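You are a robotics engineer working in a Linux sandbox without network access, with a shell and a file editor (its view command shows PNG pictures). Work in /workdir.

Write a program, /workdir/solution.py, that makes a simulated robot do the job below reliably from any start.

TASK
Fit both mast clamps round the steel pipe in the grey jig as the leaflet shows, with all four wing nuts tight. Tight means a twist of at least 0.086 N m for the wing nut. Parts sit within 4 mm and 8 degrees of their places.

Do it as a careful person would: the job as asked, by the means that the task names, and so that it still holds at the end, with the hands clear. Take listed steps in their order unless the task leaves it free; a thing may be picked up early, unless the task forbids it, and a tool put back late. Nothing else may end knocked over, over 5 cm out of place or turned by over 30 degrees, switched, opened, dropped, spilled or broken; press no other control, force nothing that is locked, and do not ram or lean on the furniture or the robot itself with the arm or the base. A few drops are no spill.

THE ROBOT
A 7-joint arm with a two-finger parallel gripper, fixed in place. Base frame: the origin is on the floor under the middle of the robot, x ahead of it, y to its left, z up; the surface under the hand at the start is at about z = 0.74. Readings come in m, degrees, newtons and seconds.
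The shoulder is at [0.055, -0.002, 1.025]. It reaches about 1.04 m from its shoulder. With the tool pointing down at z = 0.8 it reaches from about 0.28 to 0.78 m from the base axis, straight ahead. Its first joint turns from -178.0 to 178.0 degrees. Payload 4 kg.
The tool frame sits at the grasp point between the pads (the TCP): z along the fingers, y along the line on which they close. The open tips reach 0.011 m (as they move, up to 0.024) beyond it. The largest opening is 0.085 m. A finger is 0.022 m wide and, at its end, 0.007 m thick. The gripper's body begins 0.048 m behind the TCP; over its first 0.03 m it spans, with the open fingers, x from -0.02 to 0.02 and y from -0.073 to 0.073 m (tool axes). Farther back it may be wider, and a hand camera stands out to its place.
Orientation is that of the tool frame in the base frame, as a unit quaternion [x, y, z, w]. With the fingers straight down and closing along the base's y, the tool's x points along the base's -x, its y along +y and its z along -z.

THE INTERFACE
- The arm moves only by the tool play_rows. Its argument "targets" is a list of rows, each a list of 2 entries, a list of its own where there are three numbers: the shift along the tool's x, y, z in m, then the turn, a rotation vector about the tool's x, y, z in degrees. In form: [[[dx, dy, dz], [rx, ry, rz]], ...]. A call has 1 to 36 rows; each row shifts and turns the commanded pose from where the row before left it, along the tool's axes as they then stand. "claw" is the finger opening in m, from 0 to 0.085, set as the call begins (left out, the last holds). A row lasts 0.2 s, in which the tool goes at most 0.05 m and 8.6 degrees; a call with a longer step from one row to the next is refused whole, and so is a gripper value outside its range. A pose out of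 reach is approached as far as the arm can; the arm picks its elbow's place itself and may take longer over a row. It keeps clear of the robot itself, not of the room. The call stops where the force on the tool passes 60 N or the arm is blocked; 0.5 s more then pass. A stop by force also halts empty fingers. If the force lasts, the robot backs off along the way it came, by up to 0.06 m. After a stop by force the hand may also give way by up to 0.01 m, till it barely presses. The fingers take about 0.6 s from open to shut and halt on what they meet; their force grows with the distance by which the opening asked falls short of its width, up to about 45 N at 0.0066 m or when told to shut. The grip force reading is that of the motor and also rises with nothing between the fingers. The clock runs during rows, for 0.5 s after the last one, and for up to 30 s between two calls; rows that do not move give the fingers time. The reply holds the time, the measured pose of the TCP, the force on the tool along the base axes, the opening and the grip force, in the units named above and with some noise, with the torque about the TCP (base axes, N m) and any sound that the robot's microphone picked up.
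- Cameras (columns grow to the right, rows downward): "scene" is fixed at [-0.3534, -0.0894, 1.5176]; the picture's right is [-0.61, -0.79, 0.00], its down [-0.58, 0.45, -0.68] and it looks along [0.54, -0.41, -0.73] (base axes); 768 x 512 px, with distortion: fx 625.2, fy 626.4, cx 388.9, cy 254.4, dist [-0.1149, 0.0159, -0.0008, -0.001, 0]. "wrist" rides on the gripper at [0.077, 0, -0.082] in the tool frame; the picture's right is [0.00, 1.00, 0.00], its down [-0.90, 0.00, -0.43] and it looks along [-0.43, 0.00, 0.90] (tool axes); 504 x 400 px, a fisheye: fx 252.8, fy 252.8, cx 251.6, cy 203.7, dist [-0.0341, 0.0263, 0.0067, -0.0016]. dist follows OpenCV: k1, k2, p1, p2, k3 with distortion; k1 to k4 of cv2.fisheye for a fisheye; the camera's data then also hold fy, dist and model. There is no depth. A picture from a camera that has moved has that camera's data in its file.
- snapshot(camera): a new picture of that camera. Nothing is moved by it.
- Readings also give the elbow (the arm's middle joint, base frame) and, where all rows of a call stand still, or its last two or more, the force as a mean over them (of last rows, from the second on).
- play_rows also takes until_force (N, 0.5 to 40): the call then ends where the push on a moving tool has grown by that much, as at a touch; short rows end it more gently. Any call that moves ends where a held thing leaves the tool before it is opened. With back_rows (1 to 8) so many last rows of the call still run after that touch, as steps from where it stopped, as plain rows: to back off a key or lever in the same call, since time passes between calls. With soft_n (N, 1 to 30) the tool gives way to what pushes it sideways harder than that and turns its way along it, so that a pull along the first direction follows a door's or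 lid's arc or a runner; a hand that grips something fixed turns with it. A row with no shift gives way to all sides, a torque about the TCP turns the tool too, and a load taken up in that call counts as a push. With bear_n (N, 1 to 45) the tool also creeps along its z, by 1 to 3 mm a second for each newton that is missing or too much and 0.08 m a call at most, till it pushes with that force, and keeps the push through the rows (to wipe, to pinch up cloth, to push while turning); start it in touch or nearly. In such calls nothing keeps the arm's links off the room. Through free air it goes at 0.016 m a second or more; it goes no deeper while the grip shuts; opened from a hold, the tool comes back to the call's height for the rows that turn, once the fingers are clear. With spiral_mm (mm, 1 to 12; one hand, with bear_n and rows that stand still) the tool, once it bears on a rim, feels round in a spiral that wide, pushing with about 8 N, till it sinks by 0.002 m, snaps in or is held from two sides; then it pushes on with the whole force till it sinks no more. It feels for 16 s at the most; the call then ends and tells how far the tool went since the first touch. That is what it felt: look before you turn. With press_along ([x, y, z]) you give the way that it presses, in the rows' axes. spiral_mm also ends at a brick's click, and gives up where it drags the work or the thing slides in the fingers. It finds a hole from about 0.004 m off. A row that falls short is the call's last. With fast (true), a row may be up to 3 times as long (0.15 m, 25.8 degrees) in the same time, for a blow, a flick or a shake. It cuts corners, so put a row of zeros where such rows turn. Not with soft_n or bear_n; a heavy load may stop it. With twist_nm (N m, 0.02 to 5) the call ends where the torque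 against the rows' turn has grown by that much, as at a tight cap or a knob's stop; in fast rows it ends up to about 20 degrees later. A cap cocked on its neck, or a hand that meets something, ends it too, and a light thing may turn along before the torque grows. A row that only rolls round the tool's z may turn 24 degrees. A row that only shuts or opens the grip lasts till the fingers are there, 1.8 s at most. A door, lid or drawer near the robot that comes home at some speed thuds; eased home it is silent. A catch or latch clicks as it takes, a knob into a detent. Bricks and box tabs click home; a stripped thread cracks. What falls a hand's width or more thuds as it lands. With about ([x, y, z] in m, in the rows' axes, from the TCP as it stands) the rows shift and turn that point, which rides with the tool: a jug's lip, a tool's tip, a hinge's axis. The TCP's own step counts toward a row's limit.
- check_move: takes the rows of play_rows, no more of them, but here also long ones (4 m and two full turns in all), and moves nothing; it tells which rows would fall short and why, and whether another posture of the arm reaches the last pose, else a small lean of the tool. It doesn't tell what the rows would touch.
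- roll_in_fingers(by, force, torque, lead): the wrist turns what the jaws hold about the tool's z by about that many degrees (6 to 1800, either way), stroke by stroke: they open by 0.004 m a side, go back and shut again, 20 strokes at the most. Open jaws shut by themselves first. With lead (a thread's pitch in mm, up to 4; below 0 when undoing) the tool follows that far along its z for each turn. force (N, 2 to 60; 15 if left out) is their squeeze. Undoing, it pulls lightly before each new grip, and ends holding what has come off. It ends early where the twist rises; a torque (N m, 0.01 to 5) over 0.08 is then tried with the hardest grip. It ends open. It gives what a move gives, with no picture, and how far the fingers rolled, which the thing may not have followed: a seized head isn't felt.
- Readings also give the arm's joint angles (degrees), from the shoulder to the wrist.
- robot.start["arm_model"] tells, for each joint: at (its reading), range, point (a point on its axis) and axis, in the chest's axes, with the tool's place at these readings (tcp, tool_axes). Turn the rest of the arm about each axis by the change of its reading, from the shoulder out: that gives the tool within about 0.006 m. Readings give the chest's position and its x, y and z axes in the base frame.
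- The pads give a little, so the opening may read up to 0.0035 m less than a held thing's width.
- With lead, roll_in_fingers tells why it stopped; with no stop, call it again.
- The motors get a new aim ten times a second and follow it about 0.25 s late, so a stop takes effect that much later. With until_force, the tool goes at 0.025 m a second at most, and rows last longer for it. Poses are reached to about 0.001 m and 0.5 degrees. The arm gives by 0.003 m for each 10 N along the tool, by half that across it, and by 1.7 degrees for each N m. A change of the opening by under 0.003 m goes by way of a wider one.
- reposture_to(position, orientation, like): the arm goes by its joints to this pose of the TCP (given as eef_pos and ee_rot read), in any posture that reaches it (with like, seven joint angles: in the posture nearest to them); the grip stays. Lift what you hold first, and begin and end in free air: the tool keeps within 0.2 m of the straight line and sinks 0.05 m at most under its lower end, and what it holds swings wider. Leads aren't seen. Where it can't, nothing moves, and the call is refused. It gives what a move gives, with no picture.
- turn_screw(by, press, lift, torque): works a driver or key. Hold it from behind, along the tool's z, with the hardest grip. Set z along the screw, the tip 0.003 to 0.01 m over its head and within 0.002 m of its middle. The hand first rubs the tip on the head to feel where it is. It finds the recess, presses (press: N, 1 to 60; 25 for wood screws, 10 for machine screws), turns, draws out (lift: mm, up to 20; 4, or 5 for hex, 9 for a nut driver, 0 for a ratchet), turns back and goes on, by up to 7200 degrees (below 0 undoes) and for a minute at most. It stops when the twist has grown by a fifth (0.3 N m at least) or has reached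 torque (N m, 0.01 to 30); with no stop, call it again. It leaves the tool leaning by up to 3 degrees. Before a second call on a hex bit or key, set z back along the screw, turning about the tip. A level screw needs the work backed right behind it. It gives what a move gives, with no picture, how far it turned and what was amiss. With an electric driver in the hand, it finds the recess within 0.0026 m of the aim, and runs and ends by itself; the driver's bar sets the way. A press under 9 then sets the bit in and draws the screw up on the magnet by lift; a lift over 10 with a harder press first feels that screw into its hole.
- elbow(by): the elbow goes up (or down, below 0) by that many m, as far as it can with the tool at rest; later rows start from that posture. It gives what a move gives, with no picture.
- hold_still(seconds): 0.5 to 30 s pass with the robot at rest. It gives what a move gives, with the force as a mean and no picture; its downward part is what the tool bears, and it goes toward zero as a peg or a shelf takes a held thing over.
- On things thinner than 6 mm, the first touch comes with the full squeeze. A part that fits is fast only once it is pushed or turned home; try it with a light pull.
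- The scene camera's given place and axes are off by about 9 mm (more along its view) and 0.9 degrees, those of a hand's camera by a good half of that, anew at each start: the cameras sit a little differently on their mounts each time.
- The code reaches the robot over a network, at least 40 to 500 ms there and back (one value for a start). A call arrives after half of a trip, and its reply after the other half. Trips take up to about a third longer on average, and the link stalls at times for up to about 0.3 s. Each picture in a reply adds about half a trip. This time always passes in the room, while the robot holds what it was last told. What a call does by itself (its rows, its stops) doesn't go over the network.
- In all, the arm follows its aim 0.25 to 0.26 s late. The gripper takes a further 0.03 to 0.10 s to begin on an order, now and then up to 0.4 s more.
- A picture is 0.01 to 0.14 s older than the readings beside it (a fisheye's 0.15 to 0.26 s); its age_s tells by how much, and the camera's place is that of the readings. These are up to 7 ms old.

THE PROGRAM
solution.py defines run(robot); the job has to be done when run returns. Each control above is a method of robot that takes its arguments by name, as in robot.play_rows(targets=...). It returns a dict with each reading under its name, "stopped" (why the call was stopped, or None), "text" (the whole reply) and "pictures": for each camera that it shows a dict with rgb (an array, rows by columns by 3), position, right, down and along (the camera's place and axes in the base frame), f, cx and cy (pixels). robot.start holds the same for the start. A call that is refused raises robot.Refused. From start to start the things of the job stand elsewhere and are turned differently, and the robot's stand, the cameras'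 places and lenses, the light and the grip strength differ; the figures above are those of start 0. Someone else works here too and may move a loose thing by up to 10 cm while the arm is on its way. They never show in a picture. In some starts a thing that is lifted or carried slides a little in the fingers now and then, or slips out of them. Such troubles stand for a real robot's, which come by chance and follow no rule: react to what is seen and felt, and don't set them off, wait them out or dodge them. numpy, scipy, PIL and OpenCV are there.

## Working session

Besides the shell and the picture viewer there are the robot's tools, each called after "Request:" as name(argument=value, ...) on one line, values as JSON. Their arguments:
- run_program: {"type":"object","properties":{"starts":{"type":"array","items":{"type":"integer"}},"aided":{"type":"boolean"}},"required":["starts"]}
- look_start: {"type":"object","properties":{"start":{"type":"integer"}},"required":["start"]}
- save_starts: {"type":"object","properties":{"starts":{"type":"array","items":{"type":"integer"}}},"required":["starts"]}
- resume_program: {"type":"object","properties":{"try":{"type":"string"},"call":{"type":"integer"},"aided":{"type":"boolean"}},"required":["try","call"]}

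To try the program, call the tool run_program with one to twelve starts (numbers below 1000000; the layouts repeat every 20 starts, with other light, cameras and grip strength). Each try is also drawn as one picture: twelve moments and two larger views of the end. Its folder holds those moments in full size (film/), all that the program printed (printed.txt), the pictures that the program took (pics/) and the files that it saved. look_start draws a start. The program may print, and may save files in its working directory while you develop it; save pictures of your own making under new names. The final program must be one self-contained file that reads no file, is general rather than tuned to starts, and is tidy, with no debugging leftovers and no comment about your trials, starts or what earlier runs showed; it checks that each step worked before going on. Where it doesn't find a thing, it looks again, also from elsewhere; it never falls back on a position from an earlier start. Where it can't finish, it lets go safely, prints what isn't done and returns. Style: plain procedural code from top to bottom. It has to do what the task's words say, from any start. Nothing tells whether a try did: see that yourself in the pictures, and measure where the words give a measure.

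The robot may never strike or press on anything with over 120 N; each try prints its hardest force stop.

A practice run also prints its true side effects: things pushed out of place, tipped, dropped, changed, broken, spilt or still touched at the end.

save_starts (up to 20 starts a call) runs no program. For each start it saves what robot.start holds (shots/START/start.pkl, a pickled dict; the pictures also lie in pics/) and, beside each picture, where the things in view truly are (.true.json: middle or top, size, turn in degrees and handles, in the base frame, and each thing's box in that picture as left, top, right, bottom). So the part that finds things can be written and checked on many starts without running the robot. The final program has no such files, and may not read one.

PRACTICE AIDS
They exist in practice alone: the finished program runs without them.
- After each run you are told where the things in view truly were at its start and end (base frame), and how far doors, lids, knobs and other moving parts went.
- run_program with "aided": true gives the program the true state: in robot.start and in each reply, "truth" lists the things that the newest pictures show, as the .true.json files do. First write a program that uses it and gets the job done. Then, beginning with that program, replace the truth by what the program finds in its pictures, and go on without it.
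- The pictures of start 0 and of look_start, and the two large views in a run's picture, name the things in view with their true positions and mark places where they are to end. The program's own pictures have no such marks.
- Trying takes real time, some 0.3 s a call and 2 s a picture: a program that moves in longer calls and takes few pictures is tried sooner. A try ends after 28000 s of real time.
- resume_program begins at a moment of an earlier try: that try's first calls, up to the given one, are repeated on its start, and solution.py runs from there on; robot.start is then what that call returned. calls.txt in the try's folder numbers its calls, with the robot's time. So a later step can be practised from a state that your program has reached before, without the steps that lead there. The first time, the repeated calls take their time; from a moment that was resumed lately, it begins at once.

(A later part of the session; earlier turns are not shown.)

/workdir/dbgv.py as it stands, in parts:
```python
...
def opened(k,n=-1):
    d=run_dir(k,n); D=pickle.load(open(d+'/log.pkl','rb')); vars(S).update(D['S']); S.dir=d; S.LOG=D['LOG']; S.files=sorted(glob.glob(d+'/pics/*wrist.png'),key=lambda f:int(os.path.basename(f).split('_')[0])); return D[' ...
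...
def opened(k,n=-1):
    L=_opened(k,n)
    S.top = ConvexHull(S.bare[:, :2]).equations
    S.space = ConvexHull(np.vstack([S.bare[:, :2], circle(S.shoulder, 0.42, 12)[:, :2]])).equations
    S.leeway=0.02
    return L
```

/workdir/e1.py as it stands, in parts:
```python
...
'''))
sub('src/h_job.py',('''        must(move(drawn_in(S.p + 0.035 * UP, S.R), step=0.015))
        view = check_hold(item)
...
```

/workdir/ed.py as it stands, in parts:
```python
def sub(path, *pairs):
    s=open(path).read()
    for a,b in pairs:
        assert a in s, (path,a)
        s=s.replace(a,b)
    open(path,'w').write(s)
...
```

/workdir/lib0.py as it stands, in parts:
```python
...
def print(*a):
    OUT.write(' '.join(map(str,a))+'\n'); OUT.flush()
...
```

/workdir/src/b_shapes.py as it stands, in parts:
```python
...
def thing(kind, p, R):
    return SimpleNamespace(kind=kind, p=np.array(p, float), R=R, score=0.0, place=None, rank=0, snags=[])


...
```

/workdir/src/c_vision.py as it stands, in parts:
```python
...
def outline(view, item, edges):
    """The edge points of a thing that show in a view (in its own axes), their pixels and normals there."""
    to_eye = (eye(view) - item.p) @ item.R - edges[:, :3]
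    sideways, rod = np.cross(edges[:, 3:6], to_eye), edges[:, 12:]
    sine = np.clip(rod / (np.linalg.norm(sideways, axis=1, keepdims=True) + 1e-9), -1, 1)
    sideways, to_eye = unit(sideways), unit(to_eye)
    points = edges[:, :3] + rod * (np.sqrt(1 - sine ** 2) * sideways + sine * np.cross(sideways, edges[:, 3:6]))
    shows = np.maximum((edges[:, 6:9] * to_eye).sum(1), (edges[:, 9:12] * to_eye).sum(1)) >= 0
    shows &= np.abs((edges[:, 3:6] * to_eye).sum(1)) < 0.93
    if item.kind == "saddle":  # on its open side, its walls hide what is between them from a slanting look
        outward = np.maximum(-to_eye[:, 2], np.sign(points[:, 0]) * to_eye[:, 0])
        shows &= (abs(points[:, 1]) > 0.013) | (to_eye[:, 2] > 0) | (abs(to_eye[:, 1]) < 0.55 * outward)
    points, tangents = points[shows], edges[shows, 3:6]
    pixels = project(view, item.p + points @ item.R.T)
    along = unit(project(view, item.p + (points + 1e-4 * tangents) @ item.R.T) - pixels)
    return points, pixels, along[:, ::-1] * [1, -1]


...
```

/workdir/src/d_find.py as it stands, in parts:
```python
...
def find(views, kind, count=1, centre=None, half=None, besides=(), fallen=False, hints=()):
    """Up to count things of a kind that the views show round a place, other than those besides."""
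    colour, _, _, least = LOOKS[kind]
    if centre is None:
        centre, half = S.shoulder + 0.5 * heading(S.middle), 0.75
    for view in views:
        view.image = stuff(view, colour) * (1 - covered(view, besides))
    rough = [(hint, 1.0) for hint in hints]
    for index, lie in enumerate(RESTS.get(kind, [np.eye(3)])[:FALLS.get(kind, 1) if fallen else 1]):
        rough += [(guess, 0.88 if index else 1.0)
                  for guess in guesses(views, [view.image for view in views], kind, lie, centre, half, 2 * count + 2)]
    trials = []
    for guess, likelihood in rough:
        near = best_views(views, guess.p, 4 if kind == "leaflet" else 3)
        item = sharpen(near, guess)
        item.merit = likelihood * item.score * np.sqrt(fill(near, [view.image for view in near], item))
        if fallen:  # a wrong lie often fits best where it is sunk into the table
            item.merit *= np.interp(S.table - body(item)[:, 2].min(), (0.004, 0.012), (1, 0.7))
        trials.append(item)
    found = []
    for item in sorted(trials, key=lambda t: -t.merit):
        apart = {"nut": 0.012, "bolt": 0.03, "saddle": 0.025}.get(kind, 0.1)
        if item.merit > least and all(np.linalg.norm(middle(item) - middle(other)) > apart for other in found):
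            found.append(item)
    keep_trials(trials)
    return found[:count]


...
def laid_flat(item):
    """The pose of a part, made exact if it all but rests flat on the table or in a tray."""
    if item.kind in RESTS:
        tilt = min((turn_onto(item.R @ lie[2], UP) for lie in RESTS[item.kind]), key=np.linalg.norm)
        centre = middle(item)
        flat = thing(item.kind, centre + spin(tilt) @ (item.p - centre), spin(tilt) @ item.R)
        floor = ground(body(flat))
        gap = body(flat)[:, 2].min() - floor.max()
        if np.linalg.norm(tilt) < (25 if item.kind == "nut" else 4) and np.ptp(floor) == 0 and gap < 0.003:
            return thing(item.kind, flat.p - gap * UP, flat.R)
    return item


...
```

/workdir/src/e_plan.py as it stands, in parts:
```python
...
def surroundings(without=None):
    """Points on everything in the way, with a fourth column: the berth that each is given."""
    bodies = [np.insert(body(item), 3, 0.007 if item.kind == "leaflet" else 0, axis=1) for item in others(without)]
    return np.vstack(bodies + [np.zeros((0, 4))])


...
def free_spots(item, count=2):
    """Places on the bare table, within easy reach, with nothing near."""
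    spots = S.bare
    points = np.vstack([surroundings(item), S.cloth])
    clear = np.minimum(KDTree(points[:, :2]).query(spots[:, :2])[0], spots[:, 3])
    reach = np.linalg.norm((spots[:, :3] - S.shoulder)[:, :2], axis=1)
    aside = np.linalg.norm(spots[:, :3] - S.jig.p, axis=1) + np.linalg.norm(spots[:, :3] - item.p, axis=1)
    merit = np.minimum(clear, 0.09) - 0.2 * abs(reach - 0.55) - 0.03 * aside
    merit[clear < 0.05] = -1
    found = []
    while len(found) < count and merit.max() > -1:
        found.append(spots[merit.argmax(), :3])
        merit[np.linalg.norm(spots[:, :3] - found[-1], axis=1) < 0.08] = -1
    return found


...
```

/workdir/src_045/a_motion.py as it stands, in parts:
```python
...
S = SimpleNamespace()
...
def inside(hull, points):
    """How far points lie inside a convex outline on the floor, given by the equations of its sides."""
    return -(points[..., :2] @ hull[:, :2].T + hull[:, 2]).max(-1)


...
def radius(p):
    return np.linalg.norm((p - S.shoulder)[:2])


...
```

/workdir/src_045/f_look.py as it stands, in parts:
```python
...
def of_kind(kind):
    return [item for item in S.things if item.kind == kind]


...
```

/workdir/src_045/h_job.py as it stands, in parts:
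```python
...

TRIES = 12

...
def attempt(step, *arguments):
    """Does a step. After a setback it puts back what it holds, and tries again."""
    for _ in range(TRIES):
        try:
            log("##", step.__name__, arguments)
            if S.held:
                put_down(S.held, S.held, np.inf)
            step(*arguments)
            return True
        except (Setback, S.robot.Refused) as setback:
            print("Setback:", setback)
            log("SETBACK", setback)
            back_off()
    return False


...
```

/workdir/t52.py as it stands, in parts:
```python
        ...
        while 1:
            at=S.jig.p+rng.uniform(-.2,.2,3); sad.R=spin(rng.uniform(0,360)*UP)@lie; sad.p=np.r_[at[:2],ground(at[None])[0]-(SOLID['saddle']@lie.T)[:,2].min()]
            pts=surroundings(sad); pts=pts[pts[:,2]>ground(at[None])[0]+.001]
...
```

View /workdir/m.png

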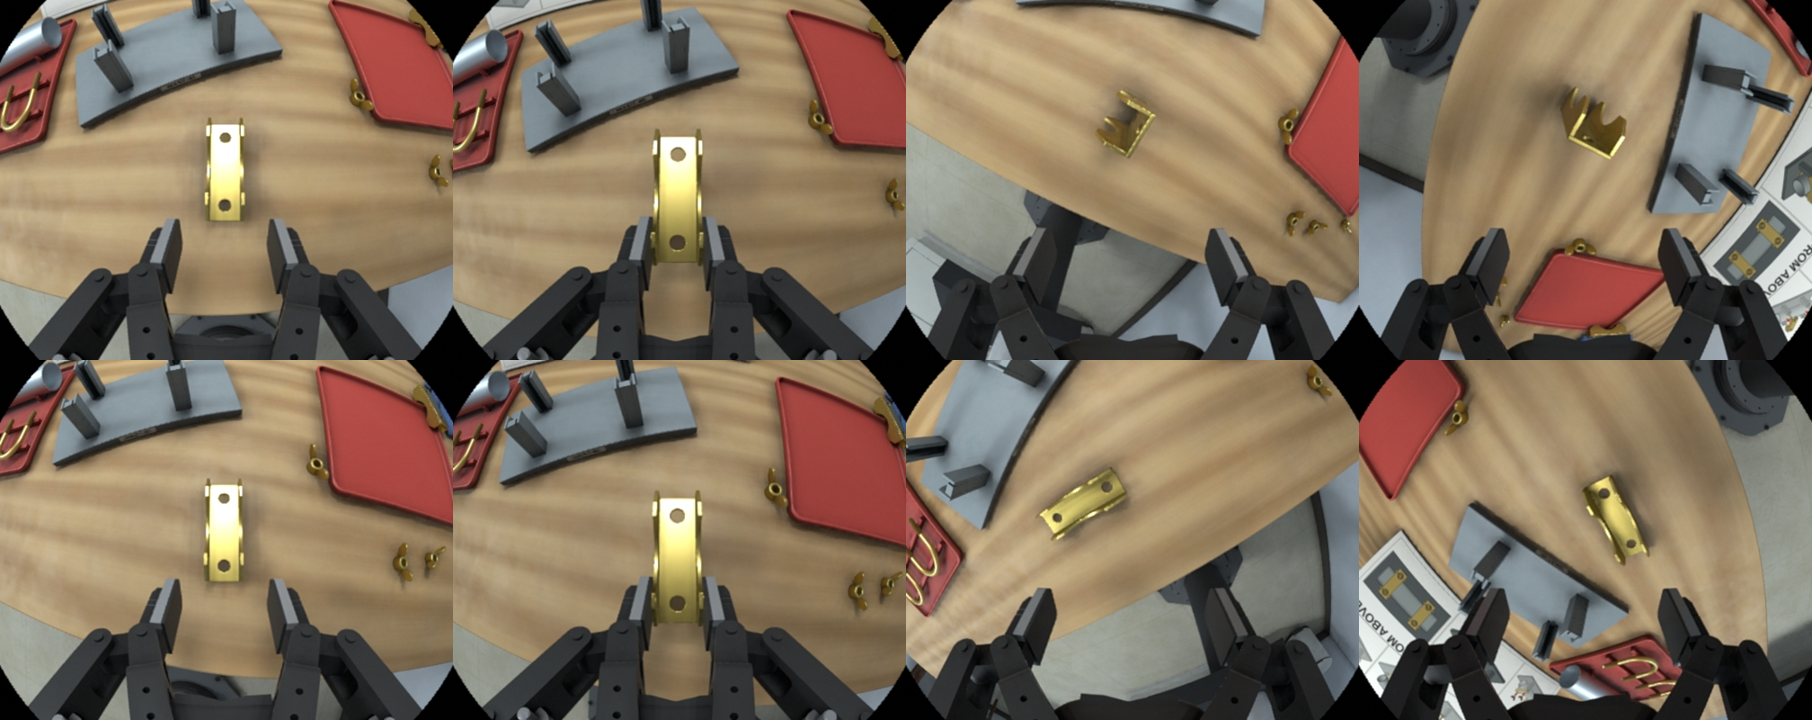

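```bash
cd /workdir; PYTHONPATH=. python - <<'E'
from ed import *
sub('src/c_vision.py',('''    points, tangents = points[shows], edges[shows, 3:6]
''','''    shows |= not shows.any()
    points, tangents = points[shows], edges[shows, 3:6]
'''))
sub('src/d_find.py',('(0.004, 0.012), (1, 0.7))','(0.004, 0.012), (1, 0.6))'),
('''        if np.linalg.norm(tilt) < (25 if item.kind == "nut" else 4) and''','''        limit = {"nut": 25, "saddle": 4 if item.R[2, 2] > 0.7 else 8, "bolt": 4}[item.kind]
        if np.linalg.norm(tilt) < limit and'''))
sub('src/e_plan.py',('''"""Places on the bare table, within easy reach, with nothing near."""''','''"""Places on the bare table, within easy reach and away from its edge, with nothing near."""'''),
('''    merit = np.minimum(clear, 0.09) - 0.2 * abs(reach - 0.55) - 0.03 * aside
''','''    merit = np.minimum(clear, 0.09) + 0.5 * np.minimum(inside(S.top, spots), 0.1) - 0.2 * abs(reach - 0.55) - 0.03 * aside
'''))
sub('src/h_job.py',('TRIES = 12','TRIES = 20'),
('''"""Does a step. After a setback it puts back what it holds, and tries again."""''','''"""Does a step. After a setback, or a picture that no fit can be made to, it puts back what it holds and tries again."""'''),
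('except (Setback, S.robot.Refused) as setback:','except (Setback, S.robot.Refused, ValueError, cv2.error) as setback:'))
E
cat > t54.py <<'E'
import dev,sys,re,time
from dbgv import *
for k in list(range(60,70))+[120,130,131,134,135,136,138]:
    L=opened(k); i=min(14,len(L)-1)
    S.things=[thing(*x[:3]) for x in L[i]['things']]; S.jig=of_kind('jig')[0]
    sad=of_kind('saddle')[0]; pts=np.vstack([surroundings(sad),S.cloth]); T=KDTree(pts[:,:2])
    print(k,[('r%.2f edge%.2f clear%.2f'%(radius(s),inside(S.top,s)+.04,T.query(s[:2])[0])) for s in free_spots(sad)])
E
python t54.py
sed -e 's/at=S.jig.p+rng.uniform(-.2,.2,3)/at=S.jig.p+S.jig.R@(rng.uniform(-1,1,3)*[.17,.11,0])/' t52.py > t55.py
python t55.py 60 62 64 66 68 > o1.txt 2>&1 & python t55.py 61 63 65 67 69 > o2.txt 2>&1; wait; cat o1.txt o2.txt | sed 's/ z[0-9]*//g'
```

```text
60 ['r0.62 edge0.29 clear0.08', 'r0.62 edge0.14 clear0.09']
61 ['r0.53 edge0.10 clear0.09', 'r0.57 edge0.10 clear0.09']
62 ['r0.63 edge0.30 clear0.09', 'r0.55 edge0.22 clear0.06']
63 ['r0.49 edge0.16 clear0.07', 'r0.68 edge0.14 clear0.09']
64 ['r0.57 edge0.10 clear0.09', 'r0.68 edge0.31 clear0.09']
65 ['r0.57 edge0.14 clear0.09', 'r0.54 edge0.11 clear0.09']
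66 ['r0.59 edge0.25 clear0.09', 'r0.65 edge0.32 clear0.09']
67 ['r0.55 edge0.09 clear0.09', 'r0.54 edge0.21 clear0.07']
60 back r0.56 -[28 11]-> end -[28 11]-> up -[28 11]-> JIG 6
60 back r0.67 -[28 11]-> back -[28 01]-> end -[28 11]-> up -[28 11]-> JIG 9
60 side r0.51 -[82 11]-> side -[82 10]-> up -[28 11]-> JIG 6
60 side r0.70 -[82 11]-> up -[28 11]-> JIG 3
62 back r0.46 -[28 11]-> back -[28 11]-> end -[28 11]-> up -[28 11]-> JIG 10
62 back r0.43 -[28 11]-> back -[28 11]-> end -[28 11]-> up -[28 11]-> JIG 10
62 side r0.65 -[82 11]-> side -[82 11]-> up -[28 11]-> JIG 7
62 side r0.44 -[82 11]-> side -[82 11]-> up -[28 11]-> JIG 7
64 back r0.54 -[28 01]-> end -[28 10]-> up -[28 11]-> JIG 6
64 back r0.64 -[28 11]-> end -[28 10]-> up -[28 11]-> JIG 5
64 side r0.43 -[82 01]-> side -[82 10]-> up -[28 11]-> JIG 6
64 side r0.54 -[82 11]-> side -[82 10]-> up -[28 11]-> JIG 6
66 back r0.59 -[28 11]-> end -[28 10]-> up -[28 11]-> JIG 6
66 back r0.57 -[28 11]-> end -[28 10]-> up -[28 11]-> JIG 6
66 side r0.46 -[82 11]-> side -[82 10]-> up -[28 11]-> JIG 6
66 side r0.63 -[82 11]-> side -[82 10]-> up -[28 11]-> JIG 6
68 back r0.49 -[28 11]-> end -[28 10]-> up -[28 11]-> JIG 7
68 back r0.69 NONE 2
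68 side r0.68 -[79p 11]-> side -[82 11]-> side -[82 11]-> up -[28 11]-> JIG 7
68 side r0.69 -[33p 11]-> side -[82 01]-> up -[28 11]-> JIG 4
61 back r0.73 -[28 11]-> back -[28 01]-> end -[28 10]-> up -[28 11]-> JIG 9
61 back r0.69 -[38p 11]-> back -[28 11]-> end -[28 10]-> up -[28 11]-> JIG 6
61 side r0.71 -[82 11]-> side -[82 10]-> up -[28 11]-> JIG 5
61 side r0.54 -[82 10]-> up -[28 11]-> JIG 3
63 back r0.65 -[28 11]-> back -[35p 11]-> back -[34p 11]-> back -[29p 11]-> back -[36p 11]-> back -[34p 11]-> back -[30p 11]-> back 20
63 back r0.47 -[28 10]-> end -[28 10]-> up -[28 11]-> JIG 6
63 side r0.65 -[25p 11]-> side -[82 10]-> up -[28 11]-> JIG 4
63 side r0.38 -[82 11]-> side -[82 10]-> up -[28 11]-> JIG 6
65 back r0.58 -[28 11]-> end -[28 10]-> up -[28 11]-> JIG 6
65 back r0.79 -[33p 10]-> back -[28 01]-> end -[28 10]-> up -[28 11]-> JIG 7
65 side r0.72 -[27p 11]-> side -[82 11]-> side -[82 10]-> up -[28 11]-> JIG 7
65 side r0.78 -[32p 11]-> side -[82 11]-> side -[82 10]-> up -[28 11]-> JIG 7
67 back r0.64 -[28 11]-> end -[28 10]-> up -[28 11]-> JIG 7
67 back r0.42 -[28 11]-> end -[28 10]-> up -[28 11]-> JIG 8
67 side r0.62 -[82 11]-> side -[82 00]-> up -[28 11]-> JIG 7
67 side r0.50 -[26p 11]-> side -[82 11]-> side -[82 00]-> up -[28 11]-> JIG 8
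69 back r0.62 -[28 11]-> back -[38p 11]-> back -[29p 11]-> back -[36p 11]-> back -[31p 11]-> back -[35p 11]-> back -[32p 11]-> back 21
69 back r0.53 -[28 11]-> end -[28 11]-> up -[28 11]-> JIG 6
69 side r0.68 -[82 11]-> side -[82 10]-> up -[28 11]-> JIG 6
69 side r0.61 -[25p 11]-> side -[82 11]-> side -[82 10]-> up -[28 11]-> JIG 8
Traceback (most recent call last):
  File "/workdir/t54.py", line 5, in <module>
    S.things=[thing(*x[:3]) for x in L[i]['things']]; S.jig=of_kind('jig')[0]
                                                            ~~~~~~~~~~~~~~^^^
IndexError: list index out of range
```

```bash
cd /workdir && ls src && wc -l src/*.py && cat final.py | head -60
```

```text
a_motion.py
b_shapes.py
c_vision.py
collect.py
d_find.py
dbg.py
e_plan.py
f_look.py
g_hand.py
h_job.py
test_drop.py
test_drop2.py
test_drop3.py
test_edge.py
test_fall.py
test_flip.py
test_roll.py
   269 src/a_motion.py
   198 src/b_shapes.py
   181 src/c_vision.py
    45 src/collect.py
   291 src/d_find.py
    33 src/dbg.py
   333 src/e_plan.py
   261 src/f_look.py
   197 src/g_hand.py
   353 src/h_job.py
    24 src/test_drop.py
    12 src/test_drop2.py
    32 src/test_drop3.py
    46 src/test_edge.py
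    35 src/test_fall.py
    42 src/test_flip.py
    53 src/test_roll.py
  2405 total
"""Builds the tidy solution.py from src, without the development statements."""
import ast,glob,re,sys,builtins
src=''.join(open(f).read() for f in sorted(glob.glob('/workdir/src/[a-z]_*.py')))
tree=ast.parse(src); drop=set()
for n in ast.walk(tree):
    if isinstance(n,ast.Expr) and isinstance(n.value,ast.Call) and getattr(n.value.func,'id','') in ('log','note','keep','keep_trials'):
        drop|=set(range(n.lineno,n.end_lineno+1))
lines=[l for i,l in enumerate(src.split('\n'),1) if i not in drop and 'steps[:STOP]' not in l]
out='\n'.join(lines)
tree=ast.parse(out)
top={n.name for n in tree.body if isinstance(n,(ast.FunctionDef,ast.ClassDef))}
loads={n.id for n in ast.walk(tree) if isinstance(n,ast.Name) and isinstance(n.ctx,ast.Load)}
stores={n.id for n in ast.walk(tree) if isinstance(n,ast.Name) and isinstance(n.ctx,ast.Store)}
args={a.arg for n in ast.walk(tree) if isinstance(n,ast.arguments) for a in n.args+n.kwonlyargs+[x for x in (n.vararg,n.kwarg) if x]}
imports={(a.asname or a.name) for n in tree.body if isinstance(n,(ast.Import,ast.ImportFrom)) for a in n.names}
defs={n.name for n in ast.walk(tree) if isinstance(n,(ast.FunctionDef,ast.ClassDef,ast.ExceptHandler))}
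print('undefined',loads-stores-args-imports-defs-set(dir(builtins)))
gl={t.id for n in tree.body if isinstance(n,ast.Assign) for x in n.targets for t in ast.walk(x) if isinstance(t,ast.Name)}
print('unused globals',(top|imports|gl)-loads-{'run'})
for f in ast.walk(tree):
    if isinstance(f,ast.FunctionDef):
        L={n.id for n in ast.walk(f) if isinstance(n,ast.Name) and isinstance(n.ctx,ast.Load)}
        St={n.id for n in ast.walk(f) if isinstance(n,ast.Name) and isinstance(n.ctx,ast.Store)}|{a.arg for a in f.args.args}
        u=St-L-{'_'}
        if u: print('unused in',f.name,u)
print('long lines',[(i,len(l)) for i,l in enumerate(lines,1) if len(l)>124])
open(sys.argv[1] if len(sys.argv)>1 else '/workdir/solution.py','w').write(out)
print(len(lines),'lines')
```

```bash
cd /workdir && diff -r src_045 src | head -250; cat t55.py
```

```text
diff -r src_045/b_shapes.py src/b_shapes.py
103c103,105
<         parts += [edge(a, b, side * Y - 0.2 * UP, side * Y - 0.2 * UP, 0.004) for a, b in zip(corners, corners[1:])]
---
>         for a, b in zip(corners, corners[1:]):
>             rim = np.sign(a[0]) * X if a[0] == b[0] else -UP
>             parts.append(edge(a, b, side * Y - 0.2 * UP, rim + 0.2 * side * Y, 0.004))
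diff -r src_045/c_vision.py src/c_vision.py
95a96,99
>     if item.kind == "saddle":  # on its open side, its walls hide what is between them from a slanting look
>         outward = np.maximum(-to_eye[:, 2], np.sign(points[:, 0]) * to_eye[:, 0])
>         shows &= (abs(points[:, 1]) > 0.013) | (to_eye[:, 2] > 0) | (abs(to_eye[:, 1]) < 0.55 * outward)
>     shows |= not shows.any()
diff -r src_045/d_find.py src/d_find.py
167a168,169
>         if fallen:  # a wrong lie often fits best where it is sunk into the table
>             item.merit *= np.interp(S.table - body(item)[:, 2].min(), (0.004, 0.012), (1, 0.6))
242c244,245
<         if np.linalg.norm(tilt) < (25 if item.kind == "nut" else 4) and np.ptp(floor) == 0 and gap < 0.003:
---
>         limit = {"nut": 25, "saddle": 4 if item.R[2, 2] > 0.7 else 8, "bolt": 4}[item.kind]
>         if np.linalg.norm(tilt) < limit and np.ptp(floor) == 0 and gap < 0.003:
diff -r src_045/e_plan.py src/e_plan.py
156,157c156,157
<         for along in (0, 0.018, -0.018):
<             grips["saddle"].append(grip(yaw, pitch, along * X, 0.012, 0.028, 0.014, 1 + 30 * abs(along)))
---
>         for along, depth in ((0, 0.012), (0.02, 0.016), (-0.02, 0.016)):
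>             grips["saddle"].append(grip(yaw, pitch, along * X, depth, 0.028, 0.014, 1 + 30 * abs(along)))
167,171c167,171
<     for yaw, pitch, lie in product((0, 180), (0, 20, -20, 36, -36, 45, -45, 54, -54), RESTS["saddle"][1:4]):
<         low, high = (extreme(SOLID["saddle"] @ lie.T, axis=0) for extreme in (np.min, np.max))
<         at = np.array([np.copysign(0.025, pitch * heading(yaw)[0]), (low[1] + high[1]) / 2, high[2]])
<         grips["saddle"].append(grip(yaw, pitch, at, 0.014, high[1] - low[1], 0.016, 1, False, lie))
<         grips["saddle"].append(grip(yaw + 90, pitch, at * [0, 1, 1], 0.014, 0.082, 0.003, 4, False, lie))
---
>     for yaw, pitch, side in product((0, 180), (0, 20, -20, 36, -36, 45, -45, 54, -54), (1, -1)):
>         on_back, on_side = spin(180 * X), spin(side * 90 * X)
>         hump, corner = np.array([side * 0.022, 0, SADDLE_HEIGHT]), np.array([0, side * 0.005, 0.014])
>         grips["saddle"].append(grip(yaw, pitch, hump, 0.018, 0.028, 0.016, 1, False, on_back))
>         grips["saddle"].append(grip(yaw + 90, pitch, corner, 0.018, 0.082, 0.003, 2.5, False, on_side))
198c198
<     """Places on the bare table, within easy reach, with nothing near."""
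---
>     """Places on the bare table, within easy reach and away from its edge, with nothing near."""
204c204
<     merit = np.minimum(clear, 0.09) - 0.2 * abs(reach - 0.55) - 0.03 * aside
---
>     merit = np.minimum(clear, 0.09) + 0.5 * np.minimum(inside(S.top, spots), 0.1) - 0.2 * abs(reach - 0.55) - 0.03 * aside
diff -r src_045/h_job.py src/h_job.py
285c285
< TRIES = 12
---
> TRIES = 20
300c300
<     """Does a step. After a setback it puts back what it holds, and tries again."""
---
>     """Does a step. After a setback, or a picture that no fit can be made to, it puts back what it holds and tries again."""
308c308
<         except (Setback, S.robot.Refused) as setback:
---
>         except (Setback, S.robot.Refused, ValueError, cv2.error) as setback:
Only in src: test_flip.py
import dev,sys,re,time
from dbgv import *
rng=np.random.default_rng(int(sys.argv[1]))
def nm(R): 
    z=R[2]; return 'up' if z[2]>.7 else 'back' if z[2]<-.7 else 'side' if abs(z[1])>.7 else 'end'
for k in map(int,sys.argv[1:]):
    L=opened(k,-2 if k==63 else -1); I_=[i for i,l in enumerate(L) if sum(bool(t[3]) for t in l['things'])==4]
    if not I_: continue
    i=I_[0]
    S.things=[thing(*x[:3]) for x in L[i]['things']]
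    for t,x in zip(S.things,L[i]['things']): t.place=x[3]
    S.jig=of_kind('jig')[0]; S.held=None
    sad=[t for t in of_kind('saddle') if not t.place][0]
    for n in (1,1,2,3):
        lie=RESTS['saddle'][n]
        while 1:
            at=S.jig.p+S.jig.R@(rng.uniform(-1,1,3)*[.17,.11,0]); sad.R=spin(rng.uniform(0,360)*UP)@lie; sad.p=np.r_[at[:2],ground(at[None])[0]-(SOLID['saddle']@lie.T)[:,2].min()]
            pts=surroundings(sad); pts=pts[pts[:,2]>ground(at[None])[0]+.001]
            if inside(S.top,at)>0 and KDTree(pts[:,:2]).query(body(sad)[:,:2])[0].min()>.003 and np.ptp(ground(body(sad)))==0: break
        t=time.time(); s=nm(sad.R)+' r%.2f'%radius(sad.p)
        for _ in range(7):
            h,pose,fin=choose(sad,goals_for('saddle',-1))
            if h is None: s+=' NONE'; break
            a,b=tool_pose(sad,h),tool_pose(pose,h)
            s+=' -[%.0f%s %s%s z%.0f]-> %s'%(h.width*1e3,'' if h.shut else 'p','wb'[well_bent(posture(*a))==1],'wb'[well_bent(posture(*b))==1],(b[0][2]-S.table)*1e3,'JIG' if fin else nm(pose.R)) if 0 else ' -[%.0f%s %d%d z%.0f]-> %s'%(h.width*1e3,'' if h.shut else 'p',well_bent(posture(*a)),well_bent(posture(*b)),(b[0][2]-S.table)*1e3,'JIG' if fin else nm(pose.R))
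            if fin: break
            sad.p,sad.R=pose.p,pose.R
        print(k,s,round(time.time()-t),flush=True)
```

```bash
cd /workdir && sed -n 130,333p src/e_plan.py
```

```text
# ---------------------------------------------------------------- grips

def grip(yaw, pitch, at, depth, width, spare, cost, final=False, lie=np.eye(3)):
    """A way to hold a part, as the tool's pose in the part's axes. With the part lying as lie turns it, the
    tool's x heads to yaw, the hand leans back by pitch, and the fingers reach depth below the point at."""
    R = pointing_down(yaw) @ spin(pitch * Y)
    side = np.sign(pitch)
    ahead = side * min(0.011, depth / np.tan(np.radians(2 * abs(pitch)) + 1e-6))
    p = at - ahead * heading(yaw) - depth * UP - R @ [-0.011 * side, 0, finger_tip(width)]
    return SimpleNamespace(p=lie.T @ p, R=lie.T @ R, width=width, opening=min(0.085, width + spare),
                           shut=max(0, width - 0.01), cost=cost + abs(pitch) / 30, final=final)


def all_grips():
    grips = {kind: [] for kind in ("bolt", "pipe", "saddle", "nut")}
    for lie in RESTS["bolt"]:
        for yaw, pitch, cost in ((180, 50, 0), (180, 55, 0.3), (180, 60, 0.6), (180, 45, 0.5), (0, -40, 5), (0, -36, 5.5)):
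            for inset, depth, extra in ((0.002, 0.0112, -1.5), (0.003, 0.008, 0), (0.008, 0.003, 4), (0.005, 0.003, 4.5)):
                grips["bolt"].append(grip(yaw, pitch, -inset * X, depth, 0.065, 0.015, cost + extra, True, lie))
        for yaw, pitch, depth in product((0, 180), (0, 10, -10, 20, -20, 35), (0.006, 0.003)):
            grips["bolt"].append(grip(yaw, pitch, -0.0385 * X, depth, 0.065, 0.015, 2 * (depth < 0.005), False, lie))
    for yaw, pitch, rolled in product((0, 180), (0, 12, -12, 25, -25, 38), range(-45, 46, 15)):
        grips["pipe"].append(grip(yaw, pitch, 0 * X, 0.0135, 0.048, 0.024, abs(rolled) / 60, True, spin(rolled * X)))
    for yaw, pitch in product((0, 180), (0, 12, -12, 24, -24, 36, -36, 48)):
        if abs(pitch) < 30:
            grips["saddle"].append(grip(yaw, pitch, 0 * X, 0.007 if pitch == 0 else 0.0085, 0.028, 0.017, 0, True))
        for along, depth in ((0, 0.012), (0.02, 0.016), (-0.02, 0.016)):
            grips["saddle"].append(grip(yaw, pitch, along * X, depth, 0.028, 0.014, 1 + 30 * abs(along)))
        grips["saddle"].append(grip(yaw + 90, pitch, 0 * X, 0.012, 0.082, 0.003, 4))
        for askew in (0, 12, -12, 24, -24):
            for spare in (0.016, 0.007):
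                grips["nut"].append(grip(yaw + askew, pitch, 0.007 * UP, 0.005, 0.0155, spare,
                                         abs(askew) / 20 + (spare < 0.01), pitch == 0))
        for end, depth in product((1, -1), (0.007, 0.004, 0.002)):
            grips["nut"].append(grip(yaw, pitch, np.array([end * (0.0195 if pitch == 0 else 0.016), 0, 0.0165]),
                                     depth, 0.003, 0.009, 3 - 200 * depth))
        grips["nut"].append(grip(yaw + 90, pitch, 0.015 * UP, 0.007, 0.038, 0.012, 3.5))
    for yaw, pitch, side in product((0, 180), (0, 20, -20, 36, -36, 45, -45, 54, -54), (1, -1)):
        on_back, on_side = spin(180 * X), spin(side * 90 * X)
        hump, corner = np.array([side * 0.022, 0, SADDLE_HEIGHT]), np.array([0, side * 0.005, 0.014])
        grips["saddle"].append(grip(yaw, pitch, hump, 0.018, 0.028, 0.016, 1, False, on_back))
        grips["saddle"].append(grip(yaw + 90, pitch, corner, 0.018, 0.082, 0.003, 2.5, False, on_side))
    return grips


GRIPS = all_grips()


def tool_pose(item, hold):
    return item.p + item.R @ hold.p, item.R @ hold.R


def effort(item, hold, points):
    """What it costs to have the hand round a part this way; infinite where it cannot be done."""
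    p, R = tool_pose(item, hold)
    if R[2, 2] > -0.45 or not reachable(p, R):
        return np.inf
    spare = 0.004
    for back, opening in ((0, hold.opening), (0, hold.width), (0.025, hold.opening)):
        spare = room(p - back * R[:, 2], R, opening, points, enough=spare)
        if spare <= 0:
            return np.inf
    *_, elbow, _, bend, twist = posture(p, R)
    return (400 * (0.004 - spare) + min(8, 0.3 * in_cloth(p, R, hold.opening)) + (1 + R[2, 2])
            + max(0, 30 - elbow) / 20 + max(0, abs(twist) - 100) / 80 + max(0, bend - 100, 20 - abs(bend)) / 20)


def free_spots(item, count=2):
    """Places on the bare table, within easy reach and away from its edge, with nothing near."""
    spots = S.bare
    points = np.vstack([surroundings(item), S.cloth])
    clear = np.minimum(KDTree(points[:, :2]).query(spots[:, :2])[0], spots[:, 3])
    reach = np.linalg.norm((spots[:, :3] - S.shoulder)[:, :2], axis=1)
    aside = np.linalg.norm(spots[:, :3] - S.jig.p, axis=1) + np.linalg.norm(spots[:, :3] - item.p, axis=1)
    merit = np.minimum(clear, 0.09) + 0.5 * np.minimum(inside(S.top, spots), 0.1) - 0.2 * abs(reach - 0.55) - 0.03 * aside
    merit[clear < 0.05] = -1
    found = []
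    while len(found) < count and merit.max() > -1:
        found.append(spots[merit.argmax(), :3])
        merit[np.linalg.norm(spots[:, :3] - found[-1], axis=1) < 0.08] = -1
    return found


def resting(kind, spot, lie):
    """The poses in which a part lies this way round a spot on the table."""
    poses = []
    for yaw in range(0, 360, 45):
        pose = thing(kind, spot - (SOLID[kind] @ lie.T)[:, 2].min() * UP, spin((azimuth(spot) + yaw) * UP) @ lie)
        pose.p[:2] += (spot - middle(pose))[:2]
        poses.append(pose)
    return poses


def stages(item):
    """Poses in which a part may be put down to be taken anew."""
    poses = []
    rails = [tray for tray in S.things if tray.kind == "pipe tray" and item.kind == "bolt"]
    for tray, side, yaw, flip in product(rails, (1, -1), (90, 78, 102), (0, 180)):
        R = tray.R @ spin(yaw * UP) @ spin(90 * Y) @ spin(flip * UP)
        pose = thing("bolt", tray.p + tray.R @ [side * 0.05, 0.0475, RAIL_TOP + ROD] + 0.0385 * R[:, 2], R)
        if all(KDTree(body(other)).query(body(pose))[0].min() > 0.004 for other in others(item) if other is not tray):
            poses.append(pose)
    lies = RESTS.get(item.kind, [np.eye(3)])
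    for spot, lie in product(free_spots(item), lies[:1] if item.R[2, 2] > 0.7 else lies):
        poses += resting(item.kind, spot, lie)
    return poses


def pinches(item):
    """Ways to pinch a part as it lies: across the whole of it, or across a short piece of a U-bolt's rod."""
    shape = SOLID[item.kind] @ item.R.T
    pieces = [(shape, 0.08, (0, 0.006, -0.006))]
    if item.kind == "bolt":
        marks = [side * LEG_Y * Y - depth * UP for side, depth in product((1, -1), (0.012, 0.035))]
        pieces += [(shape[np.linalg.norm(SOLID["bolt"] - mark, axis=1) < 0.012], 0.0135, (0,))
                   for mark in marks + list(bolt_line(3)[0])]
    for piece, widest, slides in pieces:
        centre = piece.mean(0)
        deepest = min(0.008, item.p[2] + centre[2] - ground(item.p + centre[None])[0] - 0.0008)
        for yaw, along, depth in product(range(0, 360, 15), slides, (deepest, 0.002) if deepest > 0.005 else (deepest,)):
            across = (piece - centre) @ heading(yaw - 90)
            width = np.ptp(across)
            at = centre + (across.max() + across.min()) / 2 * heading(yaw - 90) + along * heading(yaw)
            cost = 60 * width + 300 * abs(along) + 5 * (depth < deepest) + 8 * (piece is not shape)
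            for pitch in (0, 15, -15, 30, -30, 45, -45) if width < widest else ():
                hold = grip(yaw, pitch, at, depth, width, 0.008, cost, lie=item.R)
                hold.shut = 0
                yield hold


def makeshift(item):
    """A grip that just pinches a part, and nothing else, and a place with more room to take it to; or None."""
    flat, points = laid_flat(item), surroundings(item)
    options = [(np.inf, None)]
    for hold in pinches(flat):
        between = np.array([[[-0.011, -hold.width / 2, -0.01], [0.011, hold.width / 2, finger_tip(hold.width)]]])
        if not len(gaps(between, *tool_pose(flat, hold), points, 0.0005)[0]):
            failed = sum(np.linalg.norm(hold.R - snag.R) < 0.6 for snag in item.snags)
            options.append((hold.cost + 3 * failed + effort(flat, hold, points), hold))
    cost, hold = min(options, key=lambda option: option[0])
    poses = [pose for spot in free_spots(item, 1) for pose in resting(item.kind, spot, flat.R)]
    log("makeshift", round(cost, 1))
    if cost == np.inf or not poses:
        return None
    return hold, min(poses, key=lambda pose: effort(pose, hold, points)), False


def best_chain(item, goals):
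    """The first grip of the cheapest chain of grips that ends at a goal, and where it takes the part; or None."""
    grips, points = GRIPS[item.kind], surroundings(item)

    def efforts(poses):
        return np.array([[effort(pose, hold, points) for hold in grips] for pose in poses]).reshape(-1, len(grips))

    own = np.array([hold.cost + 3 * sum(hold is snag for snag in item.snags) for hold in grips])
    here = own + efforts([laid_flat(item)])[0]
    there = np.where([hold.final for hold in grips], efforts(goals) if goals else [[0]], np.inf)
    poses, onward = list(goals) or [None], there
    if (here + there).min() > 4 and here.min() < np.inf:
        poses += stages(item)
        staged = efforts(poses[len(there):])
        for _ in range(3):
            finish = (own + staged + onward.min(0)).min(1, keepdims=True)
            onward = np.vstack([there, 3 + staged + finish])
    pose, best = np.unravel_index((here + onward).argmin(), onward.shape)
    log("cost", round((here + onward).min(), 1))
    if here[best] + onward[pose, best] == np.inf:
        return None
    return grips[best], poses[pose], pose < len(there)


def toppled(item):
    return item.kind == "nut" and item.R[2, 2] < 0.7


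def choose(item, goals):
    """The next grip on a part, where to take it with that, and whether that is one of the goals.
    Only where there is no other way may the hand go right up to the table's edge."""
    for leeway in LEEWAYS:
        S.leeway = leeway
        choice = makeshift(item) if len(item.snags) % 3 == 2 or toppled(item) else None
        choice = choice or best_chain(item, goals) or makeshift(item)
        if choice:
            return choice
    S.leeway = LEEWAYS[0]
    return None, None, False


def fitted(*place):
    """The part that sits in a place of the assembly, or None."""
    return next((item for item in S.things if item.place == place), None)


def goals_for(kind, station):
    """All the poses in which a part sits right in the jig; the station, 1 or -1, names the clamp."""
    jig = S.jig
    if kind == "pipe":
        return [thing(kind, jig.p + PIPE_AXIS * UP, jig.R @ spin(yaw * UP) @ spin(rolled * X))
                for yaw, rolled in product((0, 180), range(-45, 46, 15))]
    height, yaws = {"bolt": (BOLT_TIPS, (0, 180)), "saddle": (SADDLE_TOP, (90, -90))}[kind]
    p = jig.p + jig.R @ [station * POST_X, 0, height]
    if kind == "saddle":
        p[:2] = fitted("bolt", station).p[:2]
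    return [thing(kind, p, jig.R @ spin(yaw * UP)) for yaw in yaws]
```

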